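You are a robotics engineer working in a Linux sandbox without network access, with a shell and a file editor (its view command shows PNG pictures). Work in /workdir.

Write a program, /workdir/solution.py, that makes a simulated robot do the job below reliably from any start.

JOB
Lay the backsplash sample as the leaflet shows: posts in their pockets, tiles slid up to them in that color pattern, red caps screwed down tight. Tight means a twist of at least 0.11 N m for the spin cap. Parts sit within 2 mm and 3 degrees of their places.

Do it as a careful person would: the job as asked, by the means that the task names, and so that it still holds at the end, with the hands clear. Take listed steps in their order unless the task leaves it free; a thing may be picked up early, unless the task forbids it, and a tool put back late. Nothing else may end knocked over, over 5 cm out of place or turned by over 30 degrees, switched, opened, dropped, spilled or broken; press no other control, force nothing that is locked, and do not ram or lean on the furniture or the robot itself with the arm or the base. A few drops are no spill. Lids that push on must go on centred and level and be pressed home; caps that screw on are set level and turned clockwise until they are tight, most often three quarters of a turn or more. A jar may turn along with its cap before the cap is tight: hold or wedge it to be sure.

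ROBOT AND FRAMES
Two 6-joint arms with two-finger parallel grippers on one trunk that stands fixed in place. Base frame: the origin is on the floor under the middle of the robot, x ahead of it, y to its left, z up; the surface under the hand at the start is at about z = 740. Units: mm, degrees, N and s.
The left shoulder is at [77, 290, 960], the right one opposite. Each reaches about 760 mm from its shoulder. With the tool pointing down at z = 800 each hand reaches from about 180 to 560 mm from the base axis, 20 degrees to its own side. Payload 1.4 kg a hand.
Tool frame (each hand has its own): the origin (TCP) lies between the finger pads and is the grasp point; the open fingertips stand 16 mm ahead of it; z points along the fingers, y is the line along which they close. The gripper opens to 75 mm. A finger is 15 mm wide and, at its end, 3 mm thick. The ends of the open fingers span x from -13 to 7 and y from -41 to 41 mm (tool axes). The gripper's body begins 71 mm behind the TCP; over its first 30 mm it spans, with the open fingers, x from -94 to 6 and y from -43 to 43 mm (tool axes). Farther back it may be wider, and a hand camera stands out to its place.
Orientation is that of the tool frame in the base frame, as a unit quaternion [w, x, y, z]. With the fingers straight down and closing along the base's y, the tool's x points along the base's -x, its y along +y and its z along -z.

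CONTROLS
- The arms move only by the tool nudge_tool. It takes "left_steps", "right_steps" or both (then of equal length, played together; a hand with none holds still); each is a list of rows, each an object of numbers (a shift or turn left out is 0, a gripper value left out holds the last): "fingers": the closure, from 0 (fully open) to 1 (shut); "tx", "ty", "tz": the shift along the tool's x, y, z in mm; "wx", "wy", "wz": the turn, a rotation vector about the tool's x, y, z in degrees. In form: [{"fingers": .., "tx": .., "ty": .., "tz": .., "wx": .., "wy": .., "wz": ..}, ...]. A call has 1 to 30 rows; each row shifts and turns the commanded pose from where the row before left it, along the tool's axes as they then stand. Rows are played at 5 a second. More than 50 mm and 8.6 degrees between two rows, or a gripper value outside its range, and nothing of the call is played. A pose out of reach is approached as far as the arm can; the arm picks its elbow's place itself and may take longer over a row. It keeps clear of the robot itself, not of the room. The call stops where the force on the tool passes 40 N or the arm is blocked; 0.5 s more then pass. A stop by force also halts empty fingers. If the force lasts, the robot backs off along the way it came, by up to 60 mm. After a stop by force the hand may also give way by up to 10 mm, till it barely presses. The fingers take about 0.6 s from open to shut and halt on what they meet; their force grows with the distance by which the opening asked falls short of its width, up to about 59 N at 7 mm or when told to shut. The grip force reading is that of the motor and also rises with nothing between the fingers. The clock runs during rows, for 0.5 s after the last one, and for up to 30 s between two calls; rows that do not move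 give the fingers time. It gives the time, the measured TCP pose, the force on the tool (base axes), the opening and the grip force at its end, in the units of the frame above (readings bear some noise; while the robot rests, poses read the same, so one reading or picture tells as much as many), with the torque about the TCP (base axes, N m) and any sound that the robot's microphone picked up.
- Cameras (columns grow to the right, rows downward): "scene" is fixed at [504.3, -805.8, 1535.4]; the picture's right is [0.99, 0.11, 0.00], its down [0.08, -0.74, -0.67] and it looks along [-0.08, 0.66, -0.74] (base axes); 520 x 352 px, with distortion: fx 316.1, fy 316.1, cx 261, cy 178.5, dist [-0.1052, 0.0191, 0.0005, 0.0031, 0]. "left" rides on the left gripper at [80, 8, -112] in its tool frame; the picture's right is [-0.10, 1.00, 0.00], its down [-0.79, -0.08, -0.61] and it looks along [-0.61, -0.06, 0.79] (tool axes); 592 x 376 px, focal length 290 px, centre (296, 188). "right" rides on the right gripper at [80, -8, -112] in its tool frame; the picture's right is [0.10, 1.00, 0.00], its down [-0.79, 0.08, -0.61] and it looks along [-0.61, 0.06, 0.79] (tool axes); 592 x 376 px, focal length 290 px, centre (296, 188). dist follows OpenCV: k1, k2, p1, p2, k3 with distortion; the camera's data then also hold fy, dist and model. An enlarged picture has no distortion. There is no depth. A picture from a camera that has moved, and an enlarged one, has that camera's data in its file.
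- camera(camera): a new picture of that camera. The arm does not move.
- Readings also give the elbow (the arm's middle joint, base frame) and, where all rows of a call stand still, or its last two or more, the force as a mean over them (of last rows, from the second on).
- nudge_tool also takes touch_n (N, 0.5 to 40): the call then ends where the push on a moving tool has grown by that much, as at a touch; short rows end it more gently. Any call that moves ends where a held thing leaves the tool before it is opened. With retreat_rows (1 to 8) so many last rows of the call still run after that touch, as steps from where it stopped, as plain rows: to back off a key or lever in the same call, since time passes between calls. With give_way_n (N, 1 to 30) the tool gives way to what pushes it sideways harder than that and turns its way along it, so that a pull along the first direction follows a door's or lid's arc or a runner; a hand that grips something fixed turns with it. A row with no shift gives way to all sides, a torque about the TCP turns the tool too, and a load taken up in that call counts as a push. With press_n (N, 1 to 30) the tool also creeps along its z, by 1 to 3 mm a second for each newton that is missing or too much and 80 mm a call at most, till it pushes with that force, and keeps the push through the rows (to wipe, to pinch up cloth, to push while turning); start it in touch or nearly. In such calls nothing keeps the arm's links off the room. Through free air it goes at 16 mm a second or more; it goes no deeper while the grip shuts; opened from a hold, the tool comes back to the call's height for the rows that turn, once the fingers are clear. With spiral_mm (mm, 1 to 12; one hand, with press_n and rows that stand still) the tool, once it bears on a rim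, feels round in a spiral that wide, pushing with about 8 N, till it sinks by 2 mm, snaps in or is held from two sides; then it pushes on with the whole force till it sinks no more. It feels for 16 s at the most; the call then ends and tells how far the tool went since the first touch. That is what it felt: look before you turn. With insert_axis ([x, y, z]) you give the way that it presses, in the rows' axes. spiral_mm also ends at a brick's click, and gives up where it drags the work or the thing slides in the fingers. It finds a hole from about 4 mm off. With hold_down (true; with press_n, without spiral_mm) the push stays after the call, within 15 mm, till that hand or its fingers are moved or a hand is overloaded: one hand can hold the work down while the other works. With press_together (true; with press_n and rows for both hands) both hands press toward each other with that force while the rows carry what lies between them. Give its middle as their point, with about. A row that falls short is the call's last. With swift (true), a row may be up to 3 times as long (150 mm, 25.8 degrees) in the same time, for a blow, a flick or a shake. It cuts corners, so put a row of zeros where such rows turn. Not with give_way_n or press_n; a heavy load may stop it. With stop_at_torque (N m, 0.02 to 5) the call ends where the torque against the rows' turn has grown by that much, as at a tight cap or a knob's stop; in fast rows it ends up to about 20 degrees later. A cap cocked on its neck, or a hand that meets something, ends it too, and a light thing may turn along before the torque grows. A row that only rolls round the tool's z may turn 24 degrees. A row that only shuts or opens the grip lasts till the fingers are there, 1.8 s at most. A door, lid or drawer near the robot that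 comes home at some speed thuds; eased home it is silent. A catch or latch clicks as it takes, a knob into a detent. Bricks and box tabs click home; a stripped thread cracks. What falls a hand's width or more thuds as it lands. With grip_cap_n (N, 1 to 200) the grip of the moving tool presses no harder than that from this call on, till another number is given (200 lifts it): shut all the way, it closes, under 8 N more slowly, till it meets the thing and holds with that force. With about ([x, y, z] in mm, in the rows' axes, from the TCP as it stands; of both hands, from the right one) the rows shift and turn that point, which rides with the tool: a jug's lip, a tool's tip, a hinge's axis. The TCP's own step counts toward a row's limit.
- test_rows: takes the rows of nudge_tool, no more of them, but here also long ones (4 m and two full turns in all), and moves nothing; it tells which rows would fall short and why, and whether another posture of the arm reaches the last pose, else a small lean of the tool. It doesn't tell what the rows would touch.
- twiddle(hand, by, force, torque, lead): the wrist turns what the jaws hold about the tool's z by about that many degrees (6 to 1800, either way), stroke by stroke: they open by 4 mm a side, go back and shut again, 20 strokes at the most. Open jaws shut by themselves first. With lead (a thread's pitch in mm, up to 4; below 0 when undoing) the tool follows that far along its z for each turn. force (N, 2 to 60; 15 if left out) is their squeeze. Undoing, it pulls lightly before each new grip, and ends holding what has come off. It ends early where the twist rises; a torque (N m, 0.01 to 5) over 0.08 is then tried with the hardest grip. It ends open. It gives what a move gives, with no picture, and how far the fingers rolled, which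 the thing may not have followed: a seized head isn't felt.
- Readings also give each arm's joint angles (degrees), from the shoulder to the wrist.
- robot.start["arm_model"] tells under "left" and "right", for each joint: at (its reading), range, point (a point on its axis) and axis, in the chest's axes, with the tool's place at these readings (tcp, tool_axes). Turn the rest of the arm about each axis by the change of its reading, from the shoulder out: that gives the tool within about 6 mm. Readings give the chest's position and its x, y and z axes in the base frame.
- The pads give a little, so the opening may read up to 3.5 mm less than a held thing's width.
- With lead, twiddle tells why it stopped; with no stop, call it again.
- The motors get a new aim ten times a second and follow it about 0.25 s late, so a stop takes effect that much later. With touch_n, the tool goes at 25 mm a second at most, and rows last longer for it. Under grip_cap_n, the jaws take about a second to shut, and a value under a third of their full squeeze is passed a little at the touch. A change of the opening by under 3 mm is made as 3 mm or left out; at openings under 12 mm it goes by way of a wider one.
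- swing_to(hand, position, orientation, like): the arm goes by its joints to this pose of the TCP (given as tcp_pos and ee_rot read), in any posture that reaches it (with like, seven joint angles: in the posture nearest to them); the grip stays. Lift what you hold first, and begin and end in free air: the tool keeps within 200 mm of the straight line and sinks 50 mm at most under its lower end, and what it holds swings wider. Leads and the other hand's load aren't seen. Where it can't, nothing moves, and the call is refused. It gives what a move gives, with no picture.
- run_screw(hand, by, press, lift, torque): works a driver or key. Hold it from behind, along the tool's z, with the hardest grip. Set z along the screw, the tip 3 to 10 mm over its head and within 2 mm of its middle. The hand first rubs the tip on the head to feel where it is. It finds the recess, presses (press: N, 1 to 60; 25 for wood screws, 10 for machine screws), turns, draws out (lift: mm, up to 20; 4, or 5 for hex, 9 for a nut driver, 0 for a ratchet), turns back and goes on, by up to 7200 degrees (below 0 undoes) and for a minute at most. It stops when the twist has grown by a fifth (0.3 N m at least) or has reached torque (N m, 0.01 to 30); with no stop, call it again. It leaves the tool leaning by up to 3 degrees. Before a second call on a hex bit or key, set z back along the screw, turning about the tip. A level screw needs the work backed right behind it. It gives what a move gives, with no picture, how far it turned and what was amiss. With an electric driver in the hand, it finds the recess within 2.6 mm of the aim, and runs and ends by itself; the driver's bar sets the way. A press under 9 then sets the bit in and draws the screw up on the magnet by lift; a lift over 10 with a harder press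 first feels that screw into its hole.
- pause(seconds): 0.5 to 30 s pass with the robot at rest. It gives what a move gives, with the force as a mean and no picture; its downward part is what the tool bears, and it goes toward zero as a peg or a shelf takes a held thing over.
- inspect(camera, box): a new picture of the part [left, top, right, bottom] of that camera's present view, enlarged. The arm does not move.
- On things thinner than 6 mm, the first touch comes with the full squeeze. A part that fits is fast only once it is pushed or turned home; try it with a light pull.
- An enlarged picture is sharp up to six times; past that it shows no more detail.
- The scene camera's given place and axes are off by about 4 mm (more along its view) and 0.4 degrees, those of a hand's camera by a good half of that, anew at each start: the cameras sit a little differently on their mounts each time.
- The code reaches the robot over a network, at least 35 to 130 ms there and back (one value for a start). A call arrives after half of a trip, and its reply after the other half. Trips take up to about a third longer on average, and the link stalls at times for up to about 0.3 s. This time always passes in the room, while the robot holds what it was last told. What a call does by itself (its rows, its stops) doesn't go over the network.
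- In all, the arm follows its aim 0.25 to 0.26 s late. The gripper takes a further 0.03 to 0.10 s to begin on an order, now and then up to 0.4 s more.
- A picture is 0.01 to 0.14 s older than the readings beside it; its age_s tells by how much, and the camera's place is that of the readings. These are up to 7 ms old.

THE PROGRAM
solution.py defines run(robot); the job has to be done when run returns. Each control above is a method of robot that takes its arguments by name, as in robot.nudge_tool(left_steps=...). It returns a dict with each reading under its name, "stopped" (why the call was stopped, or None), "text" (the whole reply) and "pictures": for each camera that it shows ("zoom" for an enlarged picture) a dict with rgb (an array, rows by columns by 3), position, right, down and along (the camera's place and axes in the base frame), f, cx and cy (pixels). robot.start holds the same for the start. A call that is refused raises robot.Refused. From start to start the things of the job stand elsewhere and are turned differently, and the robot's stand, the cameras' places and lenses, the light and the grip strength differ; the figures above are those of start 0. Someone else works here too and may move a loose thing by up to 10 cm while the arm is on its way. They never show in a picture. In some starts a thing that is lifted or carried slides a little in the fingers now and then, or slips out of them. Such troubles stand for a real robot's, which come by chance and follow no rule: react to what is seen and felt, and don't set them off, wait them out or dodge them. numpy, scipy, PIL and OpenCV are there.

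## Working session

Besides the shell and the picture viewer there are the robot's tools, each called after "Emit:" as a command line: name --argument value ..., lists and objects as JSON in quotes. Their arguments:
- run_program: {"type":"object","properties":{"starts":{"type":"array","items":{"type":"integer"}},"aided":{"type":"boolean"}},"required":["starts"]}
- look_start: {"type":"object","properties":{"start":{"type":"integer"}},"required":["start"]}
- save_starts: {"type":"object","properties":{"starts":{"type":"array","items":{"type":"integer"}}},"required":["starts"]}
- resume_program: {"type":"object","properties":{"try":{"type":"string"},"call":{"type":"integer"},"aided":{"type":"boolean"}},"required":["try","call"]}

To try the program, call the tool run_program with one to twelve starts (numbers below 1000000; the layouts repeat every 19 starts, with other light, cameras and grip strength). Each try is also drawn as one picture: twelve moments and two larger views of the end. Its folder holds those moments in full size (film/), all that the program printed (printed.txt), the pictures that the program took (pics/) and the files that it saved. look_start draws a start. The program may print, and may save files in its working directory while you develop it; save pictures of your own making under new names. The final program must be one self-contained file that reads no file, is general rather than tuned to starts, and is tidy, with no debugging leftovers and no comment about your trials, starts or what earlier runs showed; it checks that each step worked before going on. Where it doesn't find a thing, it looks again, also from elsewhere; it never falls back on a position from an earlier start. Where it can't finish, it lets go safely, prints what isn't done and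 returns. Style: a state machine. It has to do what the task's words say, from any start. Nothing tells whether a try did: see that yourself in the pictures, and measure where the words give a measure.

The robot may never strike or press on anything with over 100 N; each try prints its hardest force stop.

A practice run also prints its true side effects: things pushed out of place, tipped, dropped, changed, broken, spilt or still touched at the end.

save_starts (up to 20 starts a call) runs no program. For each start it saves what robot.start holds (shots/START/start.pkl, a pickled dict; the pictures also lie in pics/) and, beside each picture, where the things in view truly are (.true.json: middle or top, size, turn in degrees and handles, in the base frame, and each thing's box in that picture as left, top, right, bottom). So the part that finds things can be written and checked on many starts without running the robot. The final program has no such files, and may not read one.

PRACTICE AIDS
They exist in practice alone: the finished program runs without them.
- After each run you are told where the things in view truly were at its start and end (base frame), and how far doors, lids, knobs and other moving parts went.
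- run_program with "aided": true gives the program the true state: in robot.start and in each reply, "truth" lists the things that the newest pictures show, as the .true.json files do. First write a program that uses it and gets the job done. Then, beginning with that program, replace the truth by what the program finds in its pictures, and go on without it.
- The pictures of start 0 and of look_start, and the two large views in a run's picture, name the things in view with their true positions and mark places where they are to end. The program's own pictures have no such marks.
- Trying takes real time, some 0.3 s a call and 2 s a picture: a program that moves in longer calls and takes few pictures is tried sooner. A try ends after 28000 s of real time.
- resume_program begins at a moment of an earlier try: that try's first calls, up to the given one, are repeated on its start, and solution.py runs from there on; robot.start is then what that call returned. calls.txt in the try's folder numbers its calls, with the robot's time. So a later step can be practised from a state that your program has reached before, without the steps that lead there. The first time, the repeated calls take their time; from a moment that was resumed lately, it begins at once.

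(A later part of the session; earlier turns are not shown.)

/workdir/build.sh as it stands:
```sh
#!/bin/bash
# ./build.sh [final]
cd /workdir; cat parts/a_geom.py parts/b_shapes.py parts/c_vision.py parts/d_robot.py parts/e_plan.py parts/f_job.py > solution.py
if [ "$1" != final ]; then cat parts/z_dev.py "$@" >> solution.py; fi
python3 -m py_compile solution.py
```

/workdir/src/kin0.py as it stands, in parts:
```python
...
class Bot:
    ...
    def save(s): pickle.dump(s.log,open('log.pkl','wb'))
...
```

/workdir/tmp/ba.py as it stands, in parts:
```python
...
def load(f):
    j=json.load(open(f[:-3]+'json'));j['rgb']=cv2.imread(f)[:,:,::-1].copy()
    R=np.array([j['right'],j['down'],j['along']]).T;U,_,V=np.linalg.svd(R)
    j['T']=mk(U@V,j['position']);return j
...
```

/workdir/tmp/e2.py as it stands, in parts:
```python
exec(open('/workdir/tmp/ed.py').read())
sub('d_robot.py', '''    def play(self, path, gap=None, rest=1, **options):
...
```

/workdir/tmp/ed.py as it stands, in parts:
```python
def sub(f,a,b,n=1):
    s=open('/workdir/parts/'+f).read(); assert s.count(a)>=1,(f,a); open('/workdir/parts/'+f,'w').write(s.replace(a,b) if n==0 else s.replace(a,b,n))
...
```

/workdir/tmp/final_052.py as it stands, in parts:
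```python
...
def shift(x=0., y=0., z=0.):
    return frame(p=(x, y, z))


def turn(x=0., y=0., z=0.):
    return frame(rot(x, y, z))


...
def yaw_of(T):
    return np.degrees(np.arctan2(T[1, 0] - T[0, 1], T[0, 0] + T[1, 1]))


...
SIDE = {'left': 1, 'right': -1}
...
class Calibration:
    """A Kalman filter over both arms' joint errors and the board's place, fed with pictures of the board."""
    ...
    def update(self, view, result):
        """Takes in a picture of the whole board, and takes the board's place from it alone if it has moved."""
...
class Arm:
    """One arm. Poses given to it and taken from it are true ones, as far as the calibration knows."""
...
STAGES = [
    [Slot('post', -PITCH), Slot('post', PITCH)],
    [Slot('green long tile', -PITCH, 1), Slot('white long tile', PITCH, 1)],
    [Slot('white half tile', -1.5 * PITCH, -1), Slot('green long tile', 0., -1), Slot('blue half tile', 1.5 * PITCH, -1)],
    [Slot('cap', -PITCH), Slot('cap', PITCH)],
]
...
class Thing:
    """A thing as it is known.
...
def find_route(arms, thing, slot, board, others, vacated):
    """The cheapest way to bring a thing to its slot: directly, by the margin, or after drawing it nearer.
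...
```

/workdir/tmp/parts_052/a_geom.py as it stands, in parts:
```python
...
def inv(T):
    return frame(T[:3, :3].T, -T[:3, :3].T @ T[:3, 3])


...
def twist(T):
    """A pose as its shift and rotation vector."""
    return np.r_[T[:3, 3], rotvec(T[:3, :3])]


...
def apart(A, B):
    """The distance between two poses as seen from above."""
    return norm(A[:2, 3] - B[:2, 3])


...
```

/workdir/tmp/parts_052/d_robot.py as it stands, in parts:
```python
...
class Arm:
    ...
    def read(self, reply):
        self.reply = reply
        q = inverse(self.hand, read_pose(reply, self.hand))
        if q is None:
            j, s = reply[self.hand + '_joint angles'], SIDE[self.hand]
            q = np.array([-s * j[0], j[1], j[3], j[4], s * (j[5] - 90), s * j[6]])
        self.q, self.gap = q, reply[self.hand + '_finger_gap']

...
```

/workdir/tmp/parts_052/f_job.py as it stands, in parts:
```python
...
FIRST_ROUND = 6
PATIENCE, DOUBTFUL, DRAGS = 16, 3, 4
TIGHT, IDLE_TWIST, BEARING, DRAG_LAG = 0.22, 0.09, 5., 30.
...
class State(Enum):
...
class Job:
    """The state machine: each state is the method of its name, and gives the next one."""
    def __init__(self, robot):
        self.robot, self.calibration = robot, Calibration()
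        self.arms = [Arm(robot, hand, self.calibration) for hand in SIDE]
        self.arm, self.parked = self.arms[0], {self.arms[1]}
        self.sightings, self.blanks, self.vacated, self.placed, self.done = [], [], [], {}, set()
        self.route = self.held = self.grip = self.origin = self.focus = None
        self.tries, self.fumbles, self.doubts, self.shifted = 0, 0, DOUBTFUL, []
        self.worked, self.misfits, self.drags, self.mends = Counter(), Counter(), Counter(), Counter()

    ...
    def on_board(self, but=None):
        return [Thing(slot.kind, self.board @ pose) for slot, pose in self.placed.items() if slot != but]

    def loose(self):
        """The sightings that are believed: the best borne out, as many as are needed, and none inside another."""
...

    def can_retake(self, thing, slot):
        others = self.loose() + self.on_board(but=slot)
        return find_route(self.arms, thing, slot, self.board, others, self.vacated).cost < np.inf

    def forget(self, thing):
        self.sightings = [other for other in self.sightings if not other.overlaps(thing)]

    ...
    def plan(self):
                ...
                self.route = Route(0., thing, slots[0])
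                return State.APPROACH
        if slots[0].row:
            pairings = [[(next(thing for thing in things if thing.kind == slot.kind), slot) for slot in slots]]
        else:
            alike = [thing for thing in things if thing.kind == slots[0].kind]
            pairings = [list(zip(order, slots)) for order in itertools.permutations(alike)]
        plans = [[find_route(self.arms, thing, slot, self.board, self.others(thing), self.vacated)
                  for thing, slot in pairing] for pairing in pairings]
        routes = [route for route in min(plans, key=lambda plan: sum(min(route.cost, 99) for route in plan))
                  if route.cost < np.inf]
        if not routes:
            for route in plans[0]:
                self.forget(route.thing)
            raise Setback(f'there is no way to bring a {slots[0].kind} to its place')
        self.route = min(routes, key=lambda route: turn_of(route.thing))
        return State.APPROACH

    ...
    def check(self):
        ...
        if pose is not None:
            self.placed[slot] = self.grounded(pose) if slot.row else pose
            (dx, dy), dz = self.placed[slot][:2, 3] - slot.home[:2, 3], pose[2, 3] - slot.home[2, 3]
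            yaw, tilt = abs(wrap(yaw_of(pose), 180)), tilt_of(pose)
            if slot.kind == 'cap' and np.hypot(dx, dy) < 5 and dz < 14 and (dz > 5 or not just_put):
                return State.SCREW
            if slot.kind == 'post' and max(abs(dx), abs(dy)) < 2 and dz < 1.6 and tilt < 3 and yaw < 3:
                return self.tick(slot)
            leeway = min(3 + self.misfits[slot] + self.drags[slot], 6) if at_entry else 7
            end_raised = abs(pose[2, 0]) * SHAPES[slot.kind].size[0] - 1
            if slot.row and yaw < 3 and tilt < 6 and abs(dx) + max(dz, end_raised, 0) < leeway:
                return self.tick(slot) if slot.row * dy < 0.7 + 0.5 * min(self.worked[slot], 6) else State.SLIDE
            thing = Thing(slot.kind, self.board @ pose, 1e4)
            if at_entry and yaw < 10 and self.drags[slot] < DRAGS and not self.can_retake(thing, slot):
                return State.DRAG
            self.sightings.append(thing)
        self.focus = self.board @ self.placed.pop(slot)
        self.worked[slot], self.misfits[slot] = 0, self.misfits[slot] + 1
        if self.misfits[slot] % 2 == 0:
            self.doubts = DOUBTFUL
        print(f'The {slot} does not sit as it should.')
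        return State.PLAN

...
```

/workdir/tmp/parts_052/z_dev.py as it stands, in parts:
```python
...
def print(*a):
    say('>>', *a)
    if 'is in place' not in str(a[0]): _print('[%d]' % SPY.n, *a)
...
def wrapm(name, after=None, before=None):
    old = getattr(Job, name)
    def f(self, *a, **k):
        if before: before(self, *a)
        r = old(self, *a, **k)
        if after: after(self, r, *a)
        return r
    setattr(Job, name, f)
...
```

View /workdir/runs/053_start238/film.png

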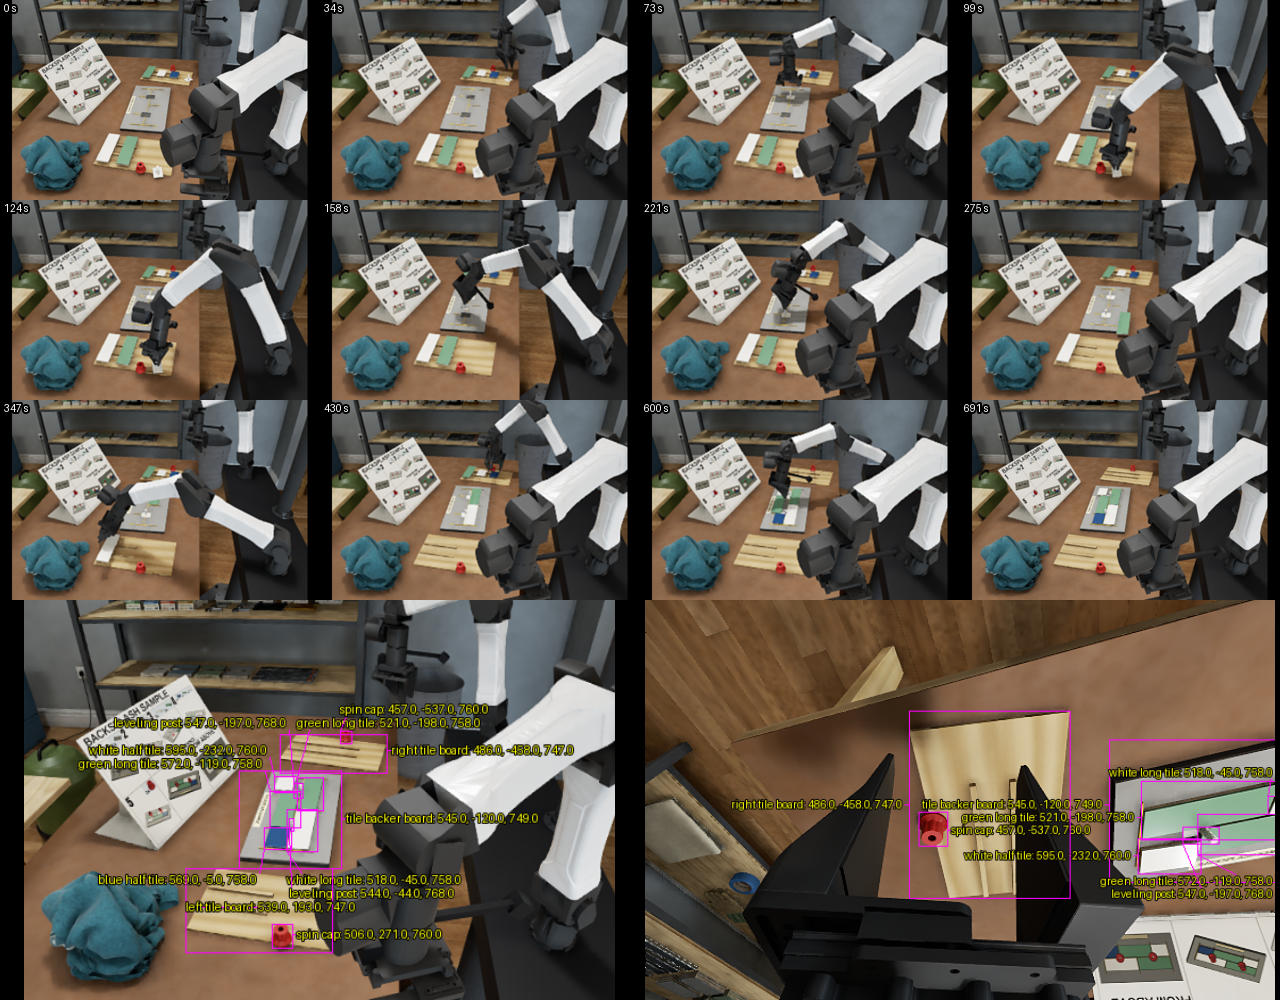

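```bash
cd /workdir; python3 - <<'EOF'
from PIL import Image, ImageDraw
fs=['075_zoom','086_zoom','092_zoom','124_zoom','135_zoom','158_zoom','403_right','410_right','411_zoom','414_right','418_right','421_right']
W,H=592,376
im=Image.new('RGB',(W*3,H*4))
for i,f in enumerate(fs):
    p=Image.open('runs/053_start238/pics/%s.png'%f).convert('RGB').resize((W,H)); ImageDraw.Draw(p).text((5,5),f,fill=(255,255,0))
    im.paste(p,(i%3*W,i//3*H))
im.save('tmp/m238.png')
EOF
./build.sh; sed -n 80,139p parts/z_dev.py
```

```text
        if e[0] == 'Counter': return Counter({dec(k): v for k, v in e[1]})
        if e[0] == 'dict': return {dec(k): dec(v) for k, v in e[1]}
        return e[1]
    job.__dict__.update({k: dec(v) for k, v in S['job'].items()})
    return job
for st in State:
    def bef(self, st=st):
        SNAPS.setdefault(SPY.n, (st.name, dumps(self)))
        if st is not State.PLAN: say(st.name, self.arm.hand)
    wrapm(st.name.lower(), before=bef)
def descr(job, r):
    ro = job.route
    if r is State.APPROACH:
        g = ro.grip
        say('route', ro.slot, 'from', ro.thing.pose[:3, 3], 'cost', float(ro.cost), 'draw %d' % ro.draw if ro.arm is None else '%s grip %s pitch %.0f %s' % (ro.arm.hand, g[:3, 3], np.degrees(np.arcsin(g[2, 0])), 'ASIDE' * ro.aside))
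wrapm('plan', descr)
wrapm('survey', lambda j, r: say('board', j.board[:2, 3], yaw_of(j.board), [(t.kind[:7], *np.int32(t.pose[:3, 3]).tolist(), int(t.credit)) for t in j.loose()], 'rest', [(t.kind[:7], *np.int32(t.pose[:2, 3]).tolist(), int(t.credit)) for t in j.sightings if t not in j.loose()]))
wrapm('track', lambda j, r, t, *a: say(' track', t.kind[:7], None if r is None else twist(inv(t.pose) @ r), *['s%.2f l%.0f' % (f['res']['support'], f['res']['length']) for f in FITS[-12:] if f['views'][0]['n'] == SPY.n]))
wrapm('locate_board', lambda j, r, *a: say(' board', twist(inv(j.board) @ r), lastfit()))
wrapm('measure', lambda j, r, slot, *e: say(' MEASURE', slot, None if r is None else twist(inv(slot.home) @ r)))
wrapm('standoff', lambda j, r, slot: (say(' STANDOFF', slot, float(r)), OFFS.append('%.1f' % r)))
OFFS = []
if os.path.exists('/workdir/tmp/force_mend'):
    _so = Job.standoff
    def _forced(self, slot):
        r = _so(self, slot)
        return max(r, 1.3) if not self.mends[slot] and slot.x > 0 else r
    Job.standoff = _forced
_fs = find_shove
def find_shove(*a):
    r = _fs(*a); say(' shove', r[0].hand, r[1], 'tilt', 180 - tilt_of(r[2])); return r
_fk = find_strokes
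def find_strokes(*a):
    r = _fk(*a); say(' strokes', r[0].hand, 'tilt', 180 - tilt_of(r[1]), r[2], r[3]); return r
def dump():
    pickle.dump(dict(log=SPY.log, fits=FITS, views=VIEWS, moves=MOVES), open('log.pkl', 'wb')); pickle.dump(SNAPS, open('snaps.pkl', 'wb'))
    open('log.txt', 'w').write('\n'.join(LOGF) + '\n')
def report(truth):
    b = [t for t in truth if 'backer' in t['name']][0]; B = flat(*b['centre'][:2], BOARD_TOP, b['yaw']); out = []
    for t in truth:
        k = {'leveling post': 'post', 'spin cap': 'cap'}.get(t['name'], t['name'])
        if k not in SHAPES: continue
        p = apply(inv(B), t['centre']); s = min((s for s in SLOTS if s.kind == k), key=lambda s: norm(s.home[:2, 3] - p[:2]))
        out.append('%s %.1f %.1f z%.1f %s' % (str(s)[:14], *(p[:2] - s.home[:2, 3]), p[2], '' if k == 'cap' else 'y%.1f' % wrap(t['yaw'] - b['yaw'], 180)))
    say('TRUTH', '; '.join(out)); _print('; '.join(out)); _print('standoffs', *OFFS)
def run(robot):
    global SPY
    SPY = Spy(robot)
    try:
        if robot.start.get('t', 0) > 0.5:
            name, n = open('/workdir/tmp/resume.txt').read().split(); SPY.n = int(n)
            st, S = pickle.load(open(f'/workdir/runs/{name}/snaps.pkl', 'rb'))[int(n)]
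            job = loads(S, SPY); first = [getattr(job, st.lower())]; survey = job.survey
            job.survey = lambda: (first.pop() if first else survey)()
            if st == 'SURVEY': job.survey = survey
            job.run()
        else: Job(SPY).run()
        if 'truth' in robot.start: report(SPY.camera(camera='scene')['truth'])
    except Exception: say(traceback.format_exc()); traceback.print_exc(file=sys.stdout)
    finally: dump()
```

View /workdir/tmp/m238.png

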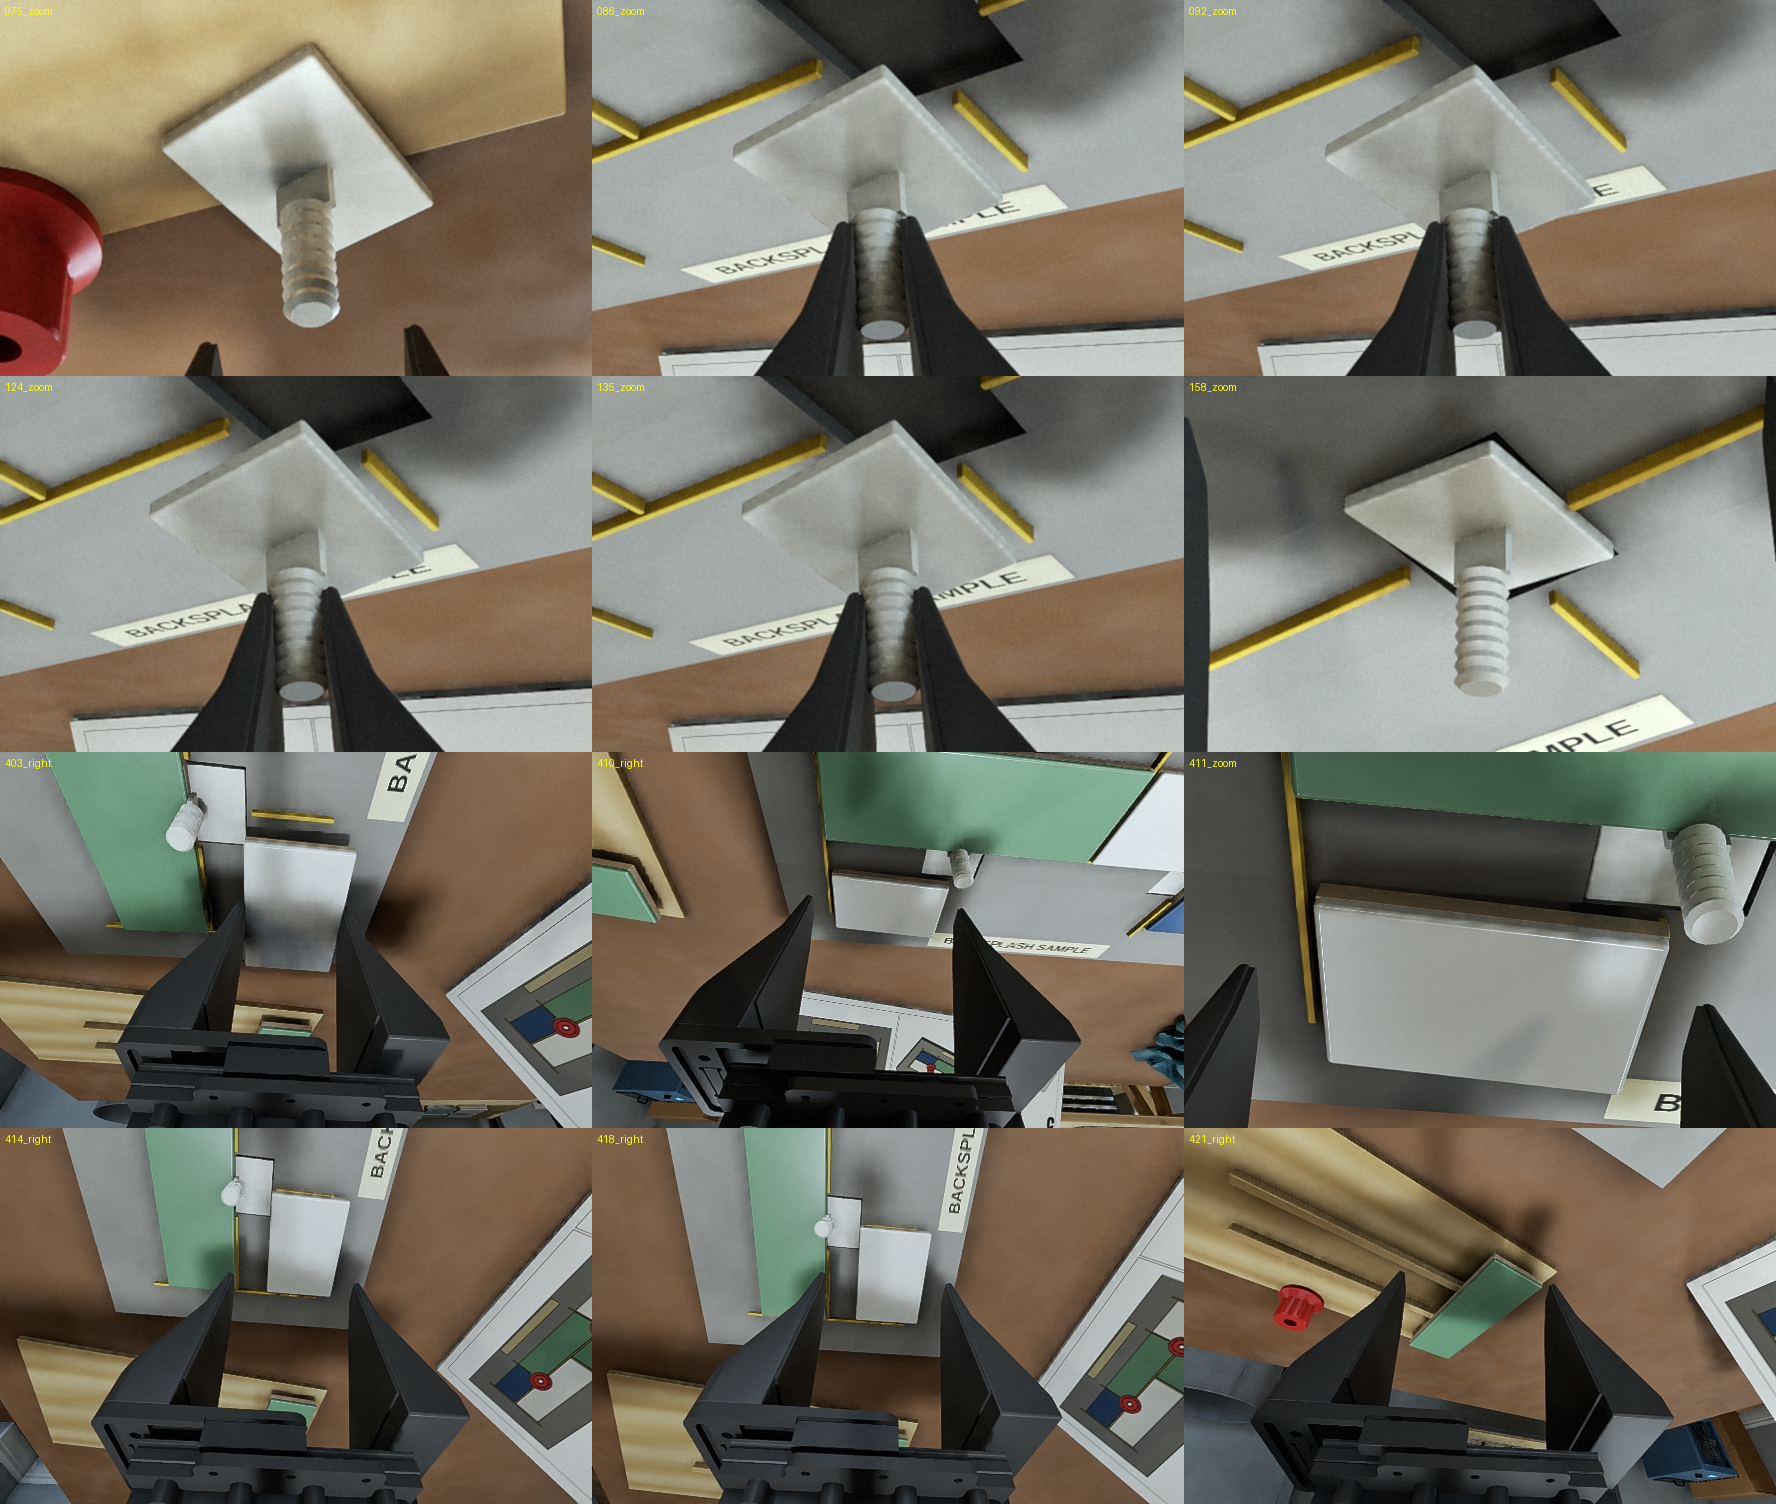

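Emit:
run_program --starts '[238]' --aided true

```text
start 238: the program ran to its end; ended at 1344 s after 941 calls; force stops 0; side effects: none; picture: runs/054_start238/film.png
truly, at the start (base frame, mm): tile backer board middle [545.0, -120.0, 749.0], turned 91.0 degrees; green long tile middle [600.0, -473.0, 758.0], turned -98.0 degrees; white long tile middle [653.0, 188.0, 758.0], turned -92.0 degrees; green long tile middle [574.0, 191.0, 758.0], turned -92.0 degrees; white half tile middle [520.0, -463.0, 758.0], turned -98.0 degrees; blue half tile middle [441.0, -452.0, 758.0], turned -98.0 degrees; leveling post middle [442.0, 276.0, 764.0], turned 15.0 degrees; leveling post middle [353.0, -421.0, 764.0], turned 127.0 degrees; spin cap middle [506.0, 271.0, 760.0], turned 156.0 degrees; spin cap middle [457.0, -537.0, 760.0], turned -176.0 degrees; right tile board middle [486.0, -458.0, 747.0], turned -98.0 degrees; left tile board middle [539.0, 193.0, 747.0], turned -92.0 degrees
truly, at the end (base frame, mm): tile backer board middle [546.0, -120.0, 749.0], turned 91.0 degrees; green long tile middle [572.0, -120.0, 758.0], turned 91.0 degrees; white long tile middle [517.0, -44.0, 758.0], turned -89.0 degrees; green long tile middle [521.0, -197.0, 758.0], turned 91.0 degrees; white half tile middle [575.0, -234.0, 758.0], turned -89.0 degrees; blue half tile middle [570.0, -5.0, 758.0], turned 91.0 degrees; leveling post middle [544.0, -44.0, 768.0], turned -92.0 degrees; spin cap middle [544.0, -44.0, 776.0], turned 72.0 degrees; spin cap middle [547.0, -197.0, 776.0], turned -8.0 degrees; right tile board middle [486.0, -458.0, 747.0], turned -98.0 degrees; left tile board middle [539.0, 193.0, 747.0], turned -92.0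 degrees
[95] The right post does not sit as it should.
[240] Setback in PUT: the white long tile is not in the hand as it was taken.
[245] Setback in PUT: the white long tile is not in the hand as it was taken.
[250] Setback in PUT: the white long tile is not in the hand as it was taken.
[425] Setback in PUT: the right hand stays 9 mm from its aim.
[750] The front right blue half tile stands 1.6 mm off.
[815] The rear right white long tile stands 1.4 mm off.
[878] The front right blue half tile stands 1.4 mm off.
[940] The sample is laid and both caps are tight.
front middle g -0.5 0.4 z4.0 y0.0; rear right whi 0.1 1.3 z4.0 y0.0; rear left gree -0.2 -0.1 z4.0 y0.0; front left whi 0.1 -0.6 z4.0 y0.0; front right bl -0.0 0.4 z4.0 y0.0; right post -0.4 0.7 z14.0 y-3.0; right cap -0.4 0.7 z22.0 ; left cap -0.6 0.3 z22.0 
standoffs 0.8 -0.3 -0.5 1.2 1.6 1.4 0.6 0.7 1.4 0.8 1.3
```

```bash
cd /workdir; cat > tmp/rib.py <<'EOF'
import sys,pickle,time; sys.path.insert(0,'/workdir/tmp')
from final_052 import *
np.set_printoptions(precision=1,suppress=True,linewidth=200)
start=pickle.load(open('/workdir/shots/10/start.pkl','rb'))
class R: pass
r=R(); r.start=start
cal=Calibration(); arms=[Arm(r,h,cal) for h in SIDE]
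S=pickle.load(open('/workdir/runs/054_start238/snaps.pkl','rb'))
n=min(S,key=lambda k:abs(k-440)); cal.__dict__.update(S[n][1]['cal'])
B=cal.board; print(n,B[:3,3],yaw_of(B))
slot=STAGES[2][0]
others=[Thing(s.kind,B@s.home) for s in STAGES[0]+STAGES[1]+STAGES[2][2:]]
for dx,dy,dz,tilt,side in ((2.3,0,2,-3,0),(2.3,0,2,0,0),(2.3,-2,2,-3,0),(2.3,2,2,-3,0),(2.3,0,2,-3,2),(2.3,0,2,-3,-2),(2.3,0,-2,-3,0)):
    th=Thing(slot.kind,B@shift(slot.x+dx,-48.4+dy,dz)@turn(side,tilt,0))
    t=time.time(); ro=find_route(arms,th,slot,B,others,[])
    print(dx,dy,dz,tilt,side,ro.cost,ro.arm and ro.arm.hand,ro.aside,round(time.time()-t,1))
EOF
python3 tmp/rib.py; grep -n "route\|MEASURE front\|Setback" runs/054_start238/log.txt | cut -c1-170 | head -50
```

```text
441 [ 536.9 -117.6  754. ] 91.53430990507307
2.3 0 2 -3 0 inf left False 0.6
2.3 0 2 0 0 inf left False 0.5
2.3 -2 2 -3 0 inf left False 0.5
2.3 2 2 -3 0 29.419504547240933 right False 0.6
2.3 0 2 -3 2 inf left False 0.5
2.3 0 2 -3 -2 5.220117489556504 right False 0.6
2.3 0 -2 -3 0 37.553533544084104 right False 0.5
3:[20 26s] route left post from [ 346.9 -416.   745.7] cost 0.00 right grip [-3.  0. 31.] pitch 0 
17:[49 68s] route right post from [429.7 276.8 746.8] cost 2.43 left grip [-1.4 -2.4 29.7] pitch -25 
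37:[95 126s] route right post from [532.9 -39.  754. ] cost 2.08 right grip [-0.7 -2.6 29.7] pitch -25 
59:[139 181s] route rear left green long tile from [565.1 196.1 754.2] cost 7.72 left grip [-10.8   0.   17.7] pitch 0 ASIDE
70:[171 224s] route rear left green long tile from [444.4  10.2 754. ] cost 0.66 right grip [-28.8   0.   17.7] pitch 0 
91:[213 284s] route rear right white long tile from [643.2 184.5 752.4] cost 8.33 draw 90
96:[229 316s] route rear right white long tile from [551.  191.4 750.1] cost 3.08 left grip [-45.1   0.   18.8] pitch -18 
102:[240 331s] >> Setback in PUT: the white long tile is not in the hand as it was taken.
106:[245 336s] >> Setback in PUT: the white long tile is not in the hand as it was taken.
110:[250 342s] >> Setback in PUT: the white long tile is not in the hand as it was taken.
113:[258 354s] route rear right white long tile from [562.  198.9 749.2] cost 3.49 left grip [-45.1   0.   18.8] pitch -18 
134:[293 399s] route front right blue half tile from [ 435.  -445.4  751.6] cost 10.35 right grip [-15.1   0.   18.8] pitch -18 
150:[337 460s]  MEASURE front right blue half tile [ -0.2 -24.   -1.3  -1.9   0.1  -0.1]
157:[350 478s]  MEASURE front right blue half tile [ 1.1 -2.5 -2.3  1.1 -0.2  0.6]
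159:[350 478s] route front left white half tile from [ 514.2 -453.8  756.8] cost 3.42 right grip [-0.8  0.  17.7] pitch 0 
171:[376 518s]  MEASURE front left white half tile [ -0.1 -25.1  -2.   -1.   -0.2   0.1]
178:[391 537s]  MEASURE front left white half tile [ 0.4  0.3 -0.6 -0.1  0.  -0. ]
180:[391 537s] route front middle green long tile from [ 591.3 -471.7  750.9] cost 9.17 draw 45
185:[405 560s] route front middle green long tile from [ 546.1 -467.7  750.1] cost 4.94 right grip [-11.    0.   17.4] pitch 17 
192:[425 593s] >> Setback in PUT: the right hand stays 9 mm from its aim.
202:[445 617s]  MEASURE front middle green long tile [ -0.2 -19.3  -0.7  -1.3  -0.1   0.1]
209:[457 634s]  MEASURE front middle green long tile [-0.1  0.7 -0.   0.5 -0.1 -0. ]
211:[457 634s] route left cap from [ 451.2 -535.4  748.8] cost 0.40 right grip [-1.5  0.  29. ] pitch 0 
241:[572 832s]  MEASURE front left white half tile [ 0.3 -0.9 -1.2  0.7  0.1 -0.2]
245:[576 836s]  MEASURE front middle green long tile [ 0.2  0.4 -0.   0.5 -0.1  0.2]
248:[576 836s] route right cap from [494.5 272.4 742.3] cost 7.73 left grip [-1.5  0.  29. ] pitch 0 ASIDE
259:[605 871s] route right cap from [451.9   9.9 754. ] cost 2.08 right grip [-3.9  0.  30.3] pitch -25 
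289:[746 1098s]  MEASURE front right blue half tile [ 0.3 -3.1 -2.2  1.2 -0.6  1.7]
292:[750 1102s]  MEASURE front right blue half tile [-0.4 -1.5  0.6  0.5 -0.2  0.6]
324:[819 1194s]  MEASURE front right blue half tile [-1.9 -0.5  0.1  2.  -1.2  2. ]
354:[874 1261s]  MEASURE front right blue half tile [ 0.7 -3.7 -2.3  1.1 -0.5  2.1]
357:[878 1265s]  MEASURE front right blue half tile [-0.7 -2.6 -0.6  2.2 -0.2  1.6]
388:[934 1334s]  MEASURE front right blue half tile [-1.8 -0.9  0.1  2.  -1.1  2. ]
391:[938 1338s]  MEASURE front right blue half tile [-0.7 -2.5 -0.6  2.2 -0.3  0.9]
```

```bash
cd /workdir; ls -l --time-style=full-iso runs/054_start238 | grep -v " v[0-9]" | cut -c25-; ls -l --time-style=full-iso tmp/m238.png; ls -t exp | head; cat exp/rib*.py exp/drag*.py 2>/dev/null; uptime; nproc
```

```text
    20729 1970-01-01 00:00:00.000000000 +0000 calls.txt
     4096 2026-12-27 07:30:14.083443688 +0000 film
  1641817 1970-01-01 00:00:00.000000000 +0000 film.png
  4851077 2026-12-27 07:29:29.327441800 +0000 log.pkl
    27254 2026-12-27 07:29:30.077683402 +0000 log.txt
    20480 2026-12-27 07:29:29.249481610 +0000 pics
      877 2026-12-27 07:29:29.255441797 +0000 printed.txt
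 13760419 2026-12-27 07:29:29.967441827 +0000 snaps.pkl
   101305 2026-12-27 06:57:45.826497977 +0000 solution.py
-rw-r--r-- 1 agent agent 3579278 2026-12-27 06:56:33.931358481 +0000 tmp/m238.png
posts3.py
posts2.py
posts.py
rib.py
late.py
board.py
topple2.py
topple.py
drop.py
hold.py


# experiment: every tile is first let go off its lane, onto a rib, and may not be taken again
RNG = np.random.default_rng(); SPOILT = set()
_put = Job.put
def tile_truth(job, slot):
    T = job.robot.camera(camera='scene').get('truth', []); b = [t for t in T if 'backer' in t['name']]
    if not b: return None
    B = flat(*b[0]['centre'][:2], BOARD_TOP, b[0]['yaw'])
    P = [np.r_[apply(inv(B), t['centre']) - slot.home[:3, 3], wrap(t['yaw'] - b[0]['yaw'], 180)] for t in T if t['name'] == slot.kind]
    P = [p for p in P if norm(p[:2]) < 60]
    return P[0] if P else None
def _dput(self):
    ro = self.route
    if ro.slot.row and not ro.aside and ro.slot not in SPOILT:
        SPOILT.add(ro.slot); side = RNG.choice([-1, 1]); d = RNG.uniform(2.5, 7)
        if any(s.row == ro.slot.row and (s.x - ro.slot.x) * side > 0 and abs(s.x - ro.slot.x) < 160 for s in self.placed): d = 1.9
        yaw = RNG.choice([0, 0, -3, 3]) * (d > 2)
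        new = []
        for way, cost in ro.ways:
            w = way[-1].copy(); w[0, 3] = ro.slot.x + side * d; w = w @ turn(z=yaw)
            new.append(([shift(z=12) @ w, shift(z=1) @ w], cost))
        ro.ways = new; say('SPOILT', ro.slot, side * d, float(yaw))
    return _put(self)
Job.put = _dput
Job.can_retake = lambda self, thing, slot: self.drags[slot] >= 3
def _after(j, r):
    s = j.route.slot
    if s.row and not j.worked[s]: print('CHK', str(s)[:16], r.name, twist(inv(s.home) @ j.placed[s]) if s in j.placed else None, 'true', tile_truth(j, s))
wrapm('check', _after)
STAGES.pop()
_drag = Job.drag
def _end_push(self):
    slot = self.route.slot
    if VARIANT[0] == 0:
        r = _drag(self); l = SPY.log[-2]['r']; print('  top drag, miss', MOVES[-2]['miss'][:3], l[self.arm.hand + '_wrist_force']); return r
    self.drags[slot] += 1
    x, y = self.placed[slot][:2, 3]
    side = np.sign(x - slot.x)
    beside = any(other.row == slot.row and 0 < (other.x - slot.x) * side < 160 for other in self.placed)
    face = flat(x + side * SHAPES[slot.kind].size[0] / 2, y + slot.row * 15 * beside, 4, 180 * (side > 0))
    self.shove(self.board @ face, abs(x - slot.x) + 10, points_of(self.on_board(but=slot)), lambda: self.locate_board() @ face)
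    print('  end push', beside)
    return State.CHECK
Job.drag = _end_push
VARIANT = [int(open('/workdir/tmp/variant.txt').read())]

 07:31:29 up 22:10,  0 users,  load average: 0.15, 0.08, 0.03
2
```

```bash
cd /workdir; python3 - <<'EOF'
exec(open('/workdir/tmp/ed.py').read())
sub('f_job.py','''    def can_retake(self, thing, slot):
        others = self.loose() + self.on_board(but=slot)
        return find_route(self.arms, thing, slot, self.board, others, self.vacated).cost < np.inf

''','')
sub('f_job.py','PATIENCE, DOUBTFUL, DRAGS = 16, 3, 4','PATIENCE, DOUBTFUL, DRAGS, AWKWARD = 16, 3, 4, 20.')
sub('f_job.py','''self.worked, self.misfits, self.drags, self.mends = Counter(), Counter(), Counter(), Counter()''',
 '''self.worked, self.misfits, self.mends, self.drags = Counter(), Counter(), Counter(), {}''')
sub('f_job.py','''                  for thing, slot in pairing] for pairing in pairings]
''','''                  for thing, slot in pairing] for pairing in pairings]
        for route in plans[0]:  # A tile in its lane that no hand can grip well is dealt with where it lies.
            slot, pose = route.slot, inv(self.board) @ route.thing.pose
            if slot.row and route.cost > AWKWARD and apart(pose, slot.home) < 40 and slot not in self.drags:
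                self.forget(route.thing)
                self.route, self.placed[slot], self.drags[slot] = route, pose, 0
                return State.CHECK
''')
sub('f_job.py','leeway = min(3 + self.misfits[slot] + self.drags[slot], 6) if at_entry else 7','leeway = min(3 + self.drags.get(slot, self.misfits[slot]), 6) if at_entry else 7')
sub('f_job.py','''            thing = Thing(slot.kind, self.board @ pose, 1e4)
            if at_entry and yaw < 10 and self.drags[slot] < DRAGS and not self.can_retake(thing, slot):
                return State.DRAG
            self.sightings.append(thing)
''','''            if at_entry and yaw < 10 and self.drags.get(slot, DRAGS) < DRAGS:
                return State.DRAG
            self.sightings.append(Thing(slot.kind, self.board @ pose, 1e4))
''')
EOF
cat > exp/rib2.py <<'EOF'


# experiment: the half tiles are let go on a rib, and count as awkward to take again
RNG = np.random.default_rng(); SPOILT = set()
STAGES[:] = [[STAGES[2][0], STAGES[2][2]]]
report = lambda truth: None
_put = Job.put
def _dput(self):
    ro = self.route
    if ro.slot.row and not ro.aside and ro.slot not in SPOILT:
        SPOILT.add(ro.slot); side = RNG.choice([-1, 1]); d = RNG.uniform(2.5, 5)
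        new = []
        for way, cost in ro.ways:
            w = way[-1].copy(); w[0, 3] = ro.slot.x + side * d
            new.append(([shift(z=12) @ w, shift(z=1) @ w], cost))
        ro.ways = new; print('SPOILT', ro.slot, round(side * d, 1))
    return _put(self)
Job.put = _dput
AWKWARD = -1.
def _after(j, r):
    s = j.route.slot
    print('CHK', str(s)[:16], r.name, twist(inv(s.home) @ j.placed[s]) if s in j.placed else None)
wrapm('check', _after)
EOF
./build.sh exp/rib2.py; grep -n "def apart" -A3 parts/a_geom.py
```

```text
95:def apart(A, B):
96-    """The distance between two poses as seen from above."""
97-    return norm(A[:2, 3] - B[:2, 3])
98-
```

Emit:
run_program --starts '[238,219,227,232]' --aided true

```text
start 238: the program ran to its end; ended at 188 s after 145 calls; force stops 0; side effects: none; picture: runs/055_start238/film.png
truly, at the start (base frame, mm): tile backer board middle [545.0, -120.0, 749.0], turned 91.0 degrees; green long tile middle [600.0, -473.0, 758.0], turned -98.0 degrees; white long tile middle [653.0, 188.0, 758.0], turned -92.0 degrees; green long tile middle [574.0, 191.0, 758.0], turned -92.0 degrees; white half tile middle [520.0, -463.0, 758.0], turned -98.0 degrees; blue half tile middle [441.0, -452.0, 758.0], turned -98.0 degrees; leveling post middle [442.0, 276.0, 764.0], turned 15.0 degrees; leveling post middle [353.0, -421.0, 764.0], turned 127.0 degrees; spin cap middle [506.0, 271.0, 760.0], turned 156.0 degrees; spin cap middle [457.0, -537.0, 760.0], turned -176.0 degrees; right tile board middle [486.0, -458.0, 747.0], turned -98.0 degrees; left tile board middle [539.0, 193.0, 747.0], turned -92.0 degrees
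truly, at the end (base frame, mm): tile backer board middle [545.0, -120.0, 749.0], turned 91.0 degrees; green long tile middle [600.0, -473.0, 758.0], turned -98.0 degrees; white long tile middle [653.0, 188.0, 758.0], turned -92.0 degrees; green long tile middle [574.0, 191.0, 758.0], turned -92.0 degrees; white half tile middle [574.0, -234.0, 758.0], turned -89.0 degrees; blue half tile middle [569.0, -5.0, 758.0], turned 91.0 degrees; leveling post middle [442.0, 276.0, 764.0], turned 15.0 degrees; leveling post middle [353.0, -421.0, 764.0], turned 127.0 degrees; spin cap middle [506.0, 271.0, 760.0], turned 156.0 degrees; spin cap middle [457.0, -537.0, 760.0], turned -176.0 degrees; right tile board middle [486.0, -458.0, 747.0], turned -98.0 degrees; cold handle middle [594.0, 700.0, 787.0], turned -90.0 degrees; left tile board middle [539.0, 193.0, 747.0], turned -92.0 degrees
[29] SPOILT front right blue half tile 2.5
[46] The front right blue half tile does not sit as it should.
[46] CHK front right blue PLAN None
[50] CHK front right blue DRAG [  2.5 -23.3   0.   -2.1  -3.2  -0.1]
[60] CHK front right blue SLIDE [ -0.3 -22.5   0.   -1.9   0.1  -0.1]
[74] CHK front right blue PLAN [-0.7  0.1  0.   1.  -0.7  0.9]
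[82] SPOILT front left white half tile -3.9
[112] The front left white half tile does not sit as it should.
[112] CHK front left white PLAN None
[116] CHK front left white DRAG [ -5.9 -23.2   0.   -0.8   3.5   0.4]
[128] CHK front left white SLIDE [  0.3 -22.1   0.   -0.7   0.2  -0.2]
[142] CHK front left white PLAN [-0.3  0.5  0.  -0.2  0.2 -0.1]
[144] Not done: left post, right post, rear left green long tile, rear right white long tile, front middle green long tile, left cap, right cap.

start 219: the program ran to its end; ended at 184 s after 147 calls; force stops 0; side effects: none; picture: runs/055_start219/film.png
truly, at the start (base frame, mm): tile backer board middle [545.0, -120.0, 749.0], turned 91.0 degrees; green long tile middle [600.0, -473.0, 758.0], turned -98.0 degrees; white long tile middle [653.0, 188.0, 758.0], turned -92.0 degrees; green long tile middle [573.0, 191.0, 758.0], turned -92.0 degrees; white half tile middle [521.0, -462.0, 758.0], turned -98.0 degrees; blue half tile middle [441.0, -452.0, 758.0], turned -98.0 degrees; leveling post middle [442.0, 277.0, 764.0], turned 15.0 degrees; leveling post middle [354.0, -421.0, 764.0], turned 127.0 degrees; spin cap middle [506.0, 271.0, 760.0], turned 156.0 degrees; spin cap middle [457.0, -537.0, 760.0], turned -176.0 degrees; right tile board middle [486.0, -458.0, 747.0], turned -98.0 degrees
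truly, at the end (base frame, mm): tile backer board middle [545.0, -120.0, 749.0], turned 91.0 degrees; green long tile middle [600.0, -473.0, 758.0], turned -98.0 degrees; white long tile middle [653.0, 188.0, 758.0], turned -92.0 degrees; green long tile middle [573.0, 191.0, 758.0], turned -92.0 degrees; white half tile middle [574.0, -234.0, 758.0], turned -89.0 degrees; blue half tile middle [569.0, -5.0, 758.0], turned 91.0 degrees; leveling post middle [442.0, 277.0, 764.0], turned 15.0 degrees; leveling post middle [354.0, -421.0, 764.0], turned 127.0 degrees; spin cap middle [506.0, 271.0, 760.0], turned 156.0 degrees; spin cap middle [457.0, -537.0, 760.0], turned -176.0 degrees; right tile board middle [486.0, -458.0, 747.0], turned -98.0 degrees; cold handle middle [594.0, 700.0, 787.0], turned -90.0 degrees; left tile board middle [538.0, 193.0, 747.0], turned -92.0 degrees
[30] SPOILT front right blue half tile 4.0
[41] Setback in PUT: the right hand stays 7 mm from its aim.
[76] CHK front right blue SLIDE [ -0.2 -11.2   0.    2.    0.    0.2]
[90] CHK front right blue PLAN [-0.8  0.1  0.   1.  -0.5  0.7]
[100] SPOILT front left white half tile 4.5
[117] The front left white half tile does not sit as it should.
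[117] CHK front left white PLAN None
[121] CHK front left white DRAG [  3.3 -21.2   0.   -1.   -3.   -0. ]
[131] CHK front left white SLIDE [ -0.4 -21.3   0.   -1.1   0.2  -0.2]
[144] CHK front left white PLAN [-0.1  0.6  0.  -0.3  0.3 -0.1]
[146] Not done: left post, right post, rear left green long tile, rear right white long tile, front middle green long tile, left cap, right cap.

start 227: the program ran to its end; ended at 185 s after 136 calls; force stops 0; side effects: none; picture: runs/055_start227/film.png
truly, at the start (base frame, mm): tile backer board middle [465.0, -118.0, 749.0], turned 85.0 degrees; green long tile middle [584.0, -487.0, 758.0], turned -95.0 degrees; white long tile middle [611.0, 225.0, 758.0], turned -91.0 degrees; green long tile middle [531.0, 226.0, 758.0], turned -91.0 degrees; white half tile middle [505.0, -480.0, 758.0], turned -95.0 degrees; blue half tile middle [425.0, -473.0, 758.0], turned -95.0 degrees; leveling post middle [332.0, 117.0, 758.0], turned 116.0 degrees; leveling post middle [379.0, -543.0, 764.0], turned 113.0 degrees; spin cap middle [439.0, 207.0, 760.0], turned 160.0 degrees; spin cap middle [439.0, -383.0, 760.0], turned -82.0 degrees; right tile board middle [470.0, -477.0, 747.0], turned -95.0 degrees; left tile board middle [496.0, 226.0, 747.0], turned -91.0 degrees; cold handle middle [594.0, 700.0, 787.0], turned -90.0 degrees
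truly, at the end (base frame, mm): tile backer board middle [465.0, -118.0, 749.0], turned 85.0 degrees; green long tile middle [584.0, -487.0, 758.0], turned -95.0 degrees; white long tile middle [611.0, 225.0, 758.0], turned -91.0 degrees; green long tile middle [531.0, 226.0, 758.0], turned -91.0 degrees; white half tile middle [481.0, -234.0, 758.0], turned 85.0 degrees; blue half tile middle [500.0, -5.0, 758.0], turned 85.0 degrees; leveling post middle [332.0, 117.0, 758.0], turned 116.0 degrees; leveling post middle [379.0, -543.0, 764.0], turned 113.0 degrees; spin cap middle [439.0, 207.0, 760.0], turned 160.0 degrees; spin cap middle [439.0, -383.0, 760.0], turned -82.0 degrees; right tile board middle [470.0, -477.0, 747.0], turned -95.0 degrees; left tile board middle [496.0, 226.0, 747.0], turned -91.0 degrees; cold handle middle [594.0, 700.0, 787.0], turned -90.0 degrees
[28] SPOILT front right blue half tile 4.7
[44] The front right blue half tile does not sit as it should.
[44] CHK front right blue PLAN None
[48] CHK front right blue DRAG [  3.7 -23.    0.   -1.9  -3.3   0.1]
[59] CHK front right blue SLIDE [ -0.3 -21.3   0.   -1.7   0.2  -0.1]
[73] CHK front right blue PLAN [-0.3  0.3  0.  -1.1  0.   0. ]
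[85] SPOILT front left white half tile -2.9
[107] The front left white half tile does not sit as it should.
[107] CHK front left white PLAN None
[111] CHK front left white DRAG [ -2.9 -23.    0.   -0.7   3.3  -0.1]
[121] CHK front left white SLIDE [  0.4 -22.7   0.   -0.7  -0.    0. ]
[133] CHK front left white PLAN [0.3 0.3 0.  0.4 0.8 0.1]
[135] Not done: left post, right post, rear left green long tile, rear right white long tile, front middle green long tile, left cap, right cap.

start 232: the program ran to its end; ended at 180 s after 137 calls; force stops 0; side effects: none; picture: runs/055_start232/film.png
truly, at the start (base frame, mm): tile backer board middle [534.0, -80.0, 749.0], turned -80.0 degrees; green long tile middle [610.0, -395.0, 758.0], turned -90.0 degrees; white long tile middle [610.0, 242.0, 758.0], turned -99.0 degrees; green long tile middle [531.0, 255.0, 758.0], turned -99.0 degrees; white half tile middle [530.0, -395.0, 758.0], turned -90.0 degrees; blue half tile middle [450.0, -395.0, 758.0], turned -90.0 degrees; leveling post middle [402.0, 180.0, 762.0], turned 149.0 degrees; leveling post middle [501.0, -491.0, 762.0], turned 49.0 degrees; spin cap middle [334.0, 198.0, 759.0], turned -14.0 degrees; spin cap middle [333.0, -479.0, 758.0], turned 137.0 degrees; left tile board middle [496.0, 261.0, 747.0], turned -99.0 degrees; right tile board middle [495.0, -395.0, 747.0], turned -90.0 degrees
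truly, at the end (base frame, mm): tile backer board middle [534.0, -80.0, 749.0], turned -80.0 degrees; green long tile middle [610.0, -395.0, 758.0], turned -90.0 degrees; white long tile middle [610.0, 242.0, 758.0], turned -99.0 degrees; green long tile middle [531.0, 255.0, 758.0], turned -99.0 degrees; white half tile middle [489.0, 29.0, 758.0], turned 100.0 degrees; blue half tile middle [528.0, -197.0, 758.0], turned 100.0 degrees; leveling post middle [402.0, 180.0, 762.0], turned 149.0 degrees; leveling post middle [501.0, -491.0, 762.0], turned 49.0 degrees; spin cap middle [334.0, 198.0, 759.0], turned -14.0 degrees; spin cap middle [333.0, -479.0, 758.0], turned 137.0 degrees; right tile board middle [495.0, -395.0, 747.0], turned -90.0 degrees; left tile board middle [496.0, 261.0, 747.0], turned -99.0 degrees
[30] SPOILT front right blue half tile 4.0
[48] The front right blue half tile does not sit as it should.
[48] CHK front right blue PLAN None
[52] CHK front right blue DRAG [  3.9 -20.1   0.    1.8  -3.7   0.3]
[64] CHK front right blue SLIDE [ -0.7 -21.3   0.    2.   -0.6  -0.3]
[78] CHK front right blue PLAN [-0.3  0.6  0.   0.2 -0.9  0. ]
[87] SPOILT front left white half tile 4.5
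[106] The front left white half tile does not sit as it should.
[106] CHK front left white PLAN None
[110] CHK front left white DRAG [  2.1 -21.2   0.    0.6  -3.3   0.5]
[121] CHK front left white SLIDE [ -0.3 -22.4   0.    0.7  -0.1   0. ]
[134] CHK front left white PLAN [-0.3  0.2  0.   0.4 -1.2 -0.3]
[136] Not done: left post, right post, rear left green long tile, rear right white long tile, front middle green long tile, left cap, right cap.
```

```bash
cd /workdir; ./build.sh final; awk 'length>124' solution.py; grep -c "open(\|pickle\|truth" solution.py; diff tmp/final_052.py solution.py; cp solution.py tmp/final_056.py; cp -r parts tmp/parts_056
```

```text
0
1354c1354
< PATIENCE, DOUBTFUL, DRAGS = 16, 3, 4
---
> PATIENCE, DOUBTFUL, DRAGS, AWKWARD = 16, 3, 4, 20.
1420c1420
<         self.worked, self.misfits, self.drags, self.mends = Counter(), Counter(), Counter(), Counter()
---
>         self.worked, self.misfits, self.mends, self.drags = Counter(), Counter(), Counter(), {}
1464,1467d1463
<     def can_retake(self, thing, slot):
<         others = self.loose() + self.on_board(but=slot)
<         return find_route(self.arms, thing, slot, self.board, others, self.vacated).cost < np.inf
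< 
1697a1694,1699
>         for route in plans[0]:  # A tile in its lane that no hand can grip well is dealt with where it lies.
>             slot, pose = route.slot, inv(self.board) @ route.thing.pose
>             if slot.row and route.cost > AWKWARD and apart(pose, slot.home) < 40 and slot not in self.drags:
>                 self.forget(route.thing)
>                 self.route, self.placed[slot], self.drags[slot] = route, pose, 0
>                 return State.CHECK
1863c1865
<             leeway = min(3 + self.misfits[slot] + self.drags[slot], 6) if at_entry else 7
---
>             leeway = min(3 + self.drags.get(slot, self.misfits[slot]), 6) if at_entry else 7
1867,1868c1869
<             thing = Thing(slot.kind, self.board @ pose, 1e4)
<             if at_entry and yaw < 10 and self.drags[slot] < DRAGS and not self.can_retake(thing, slot):
---
>             if at_entry and yaw < 10 and self.drags.get(slot, DRAGS) < DRAGS:
1870c1871
<             self.sightings.append(thing)
---
>             self.sightings.append(Thing(slot.kind, self.board @ pose, 1e4))
```

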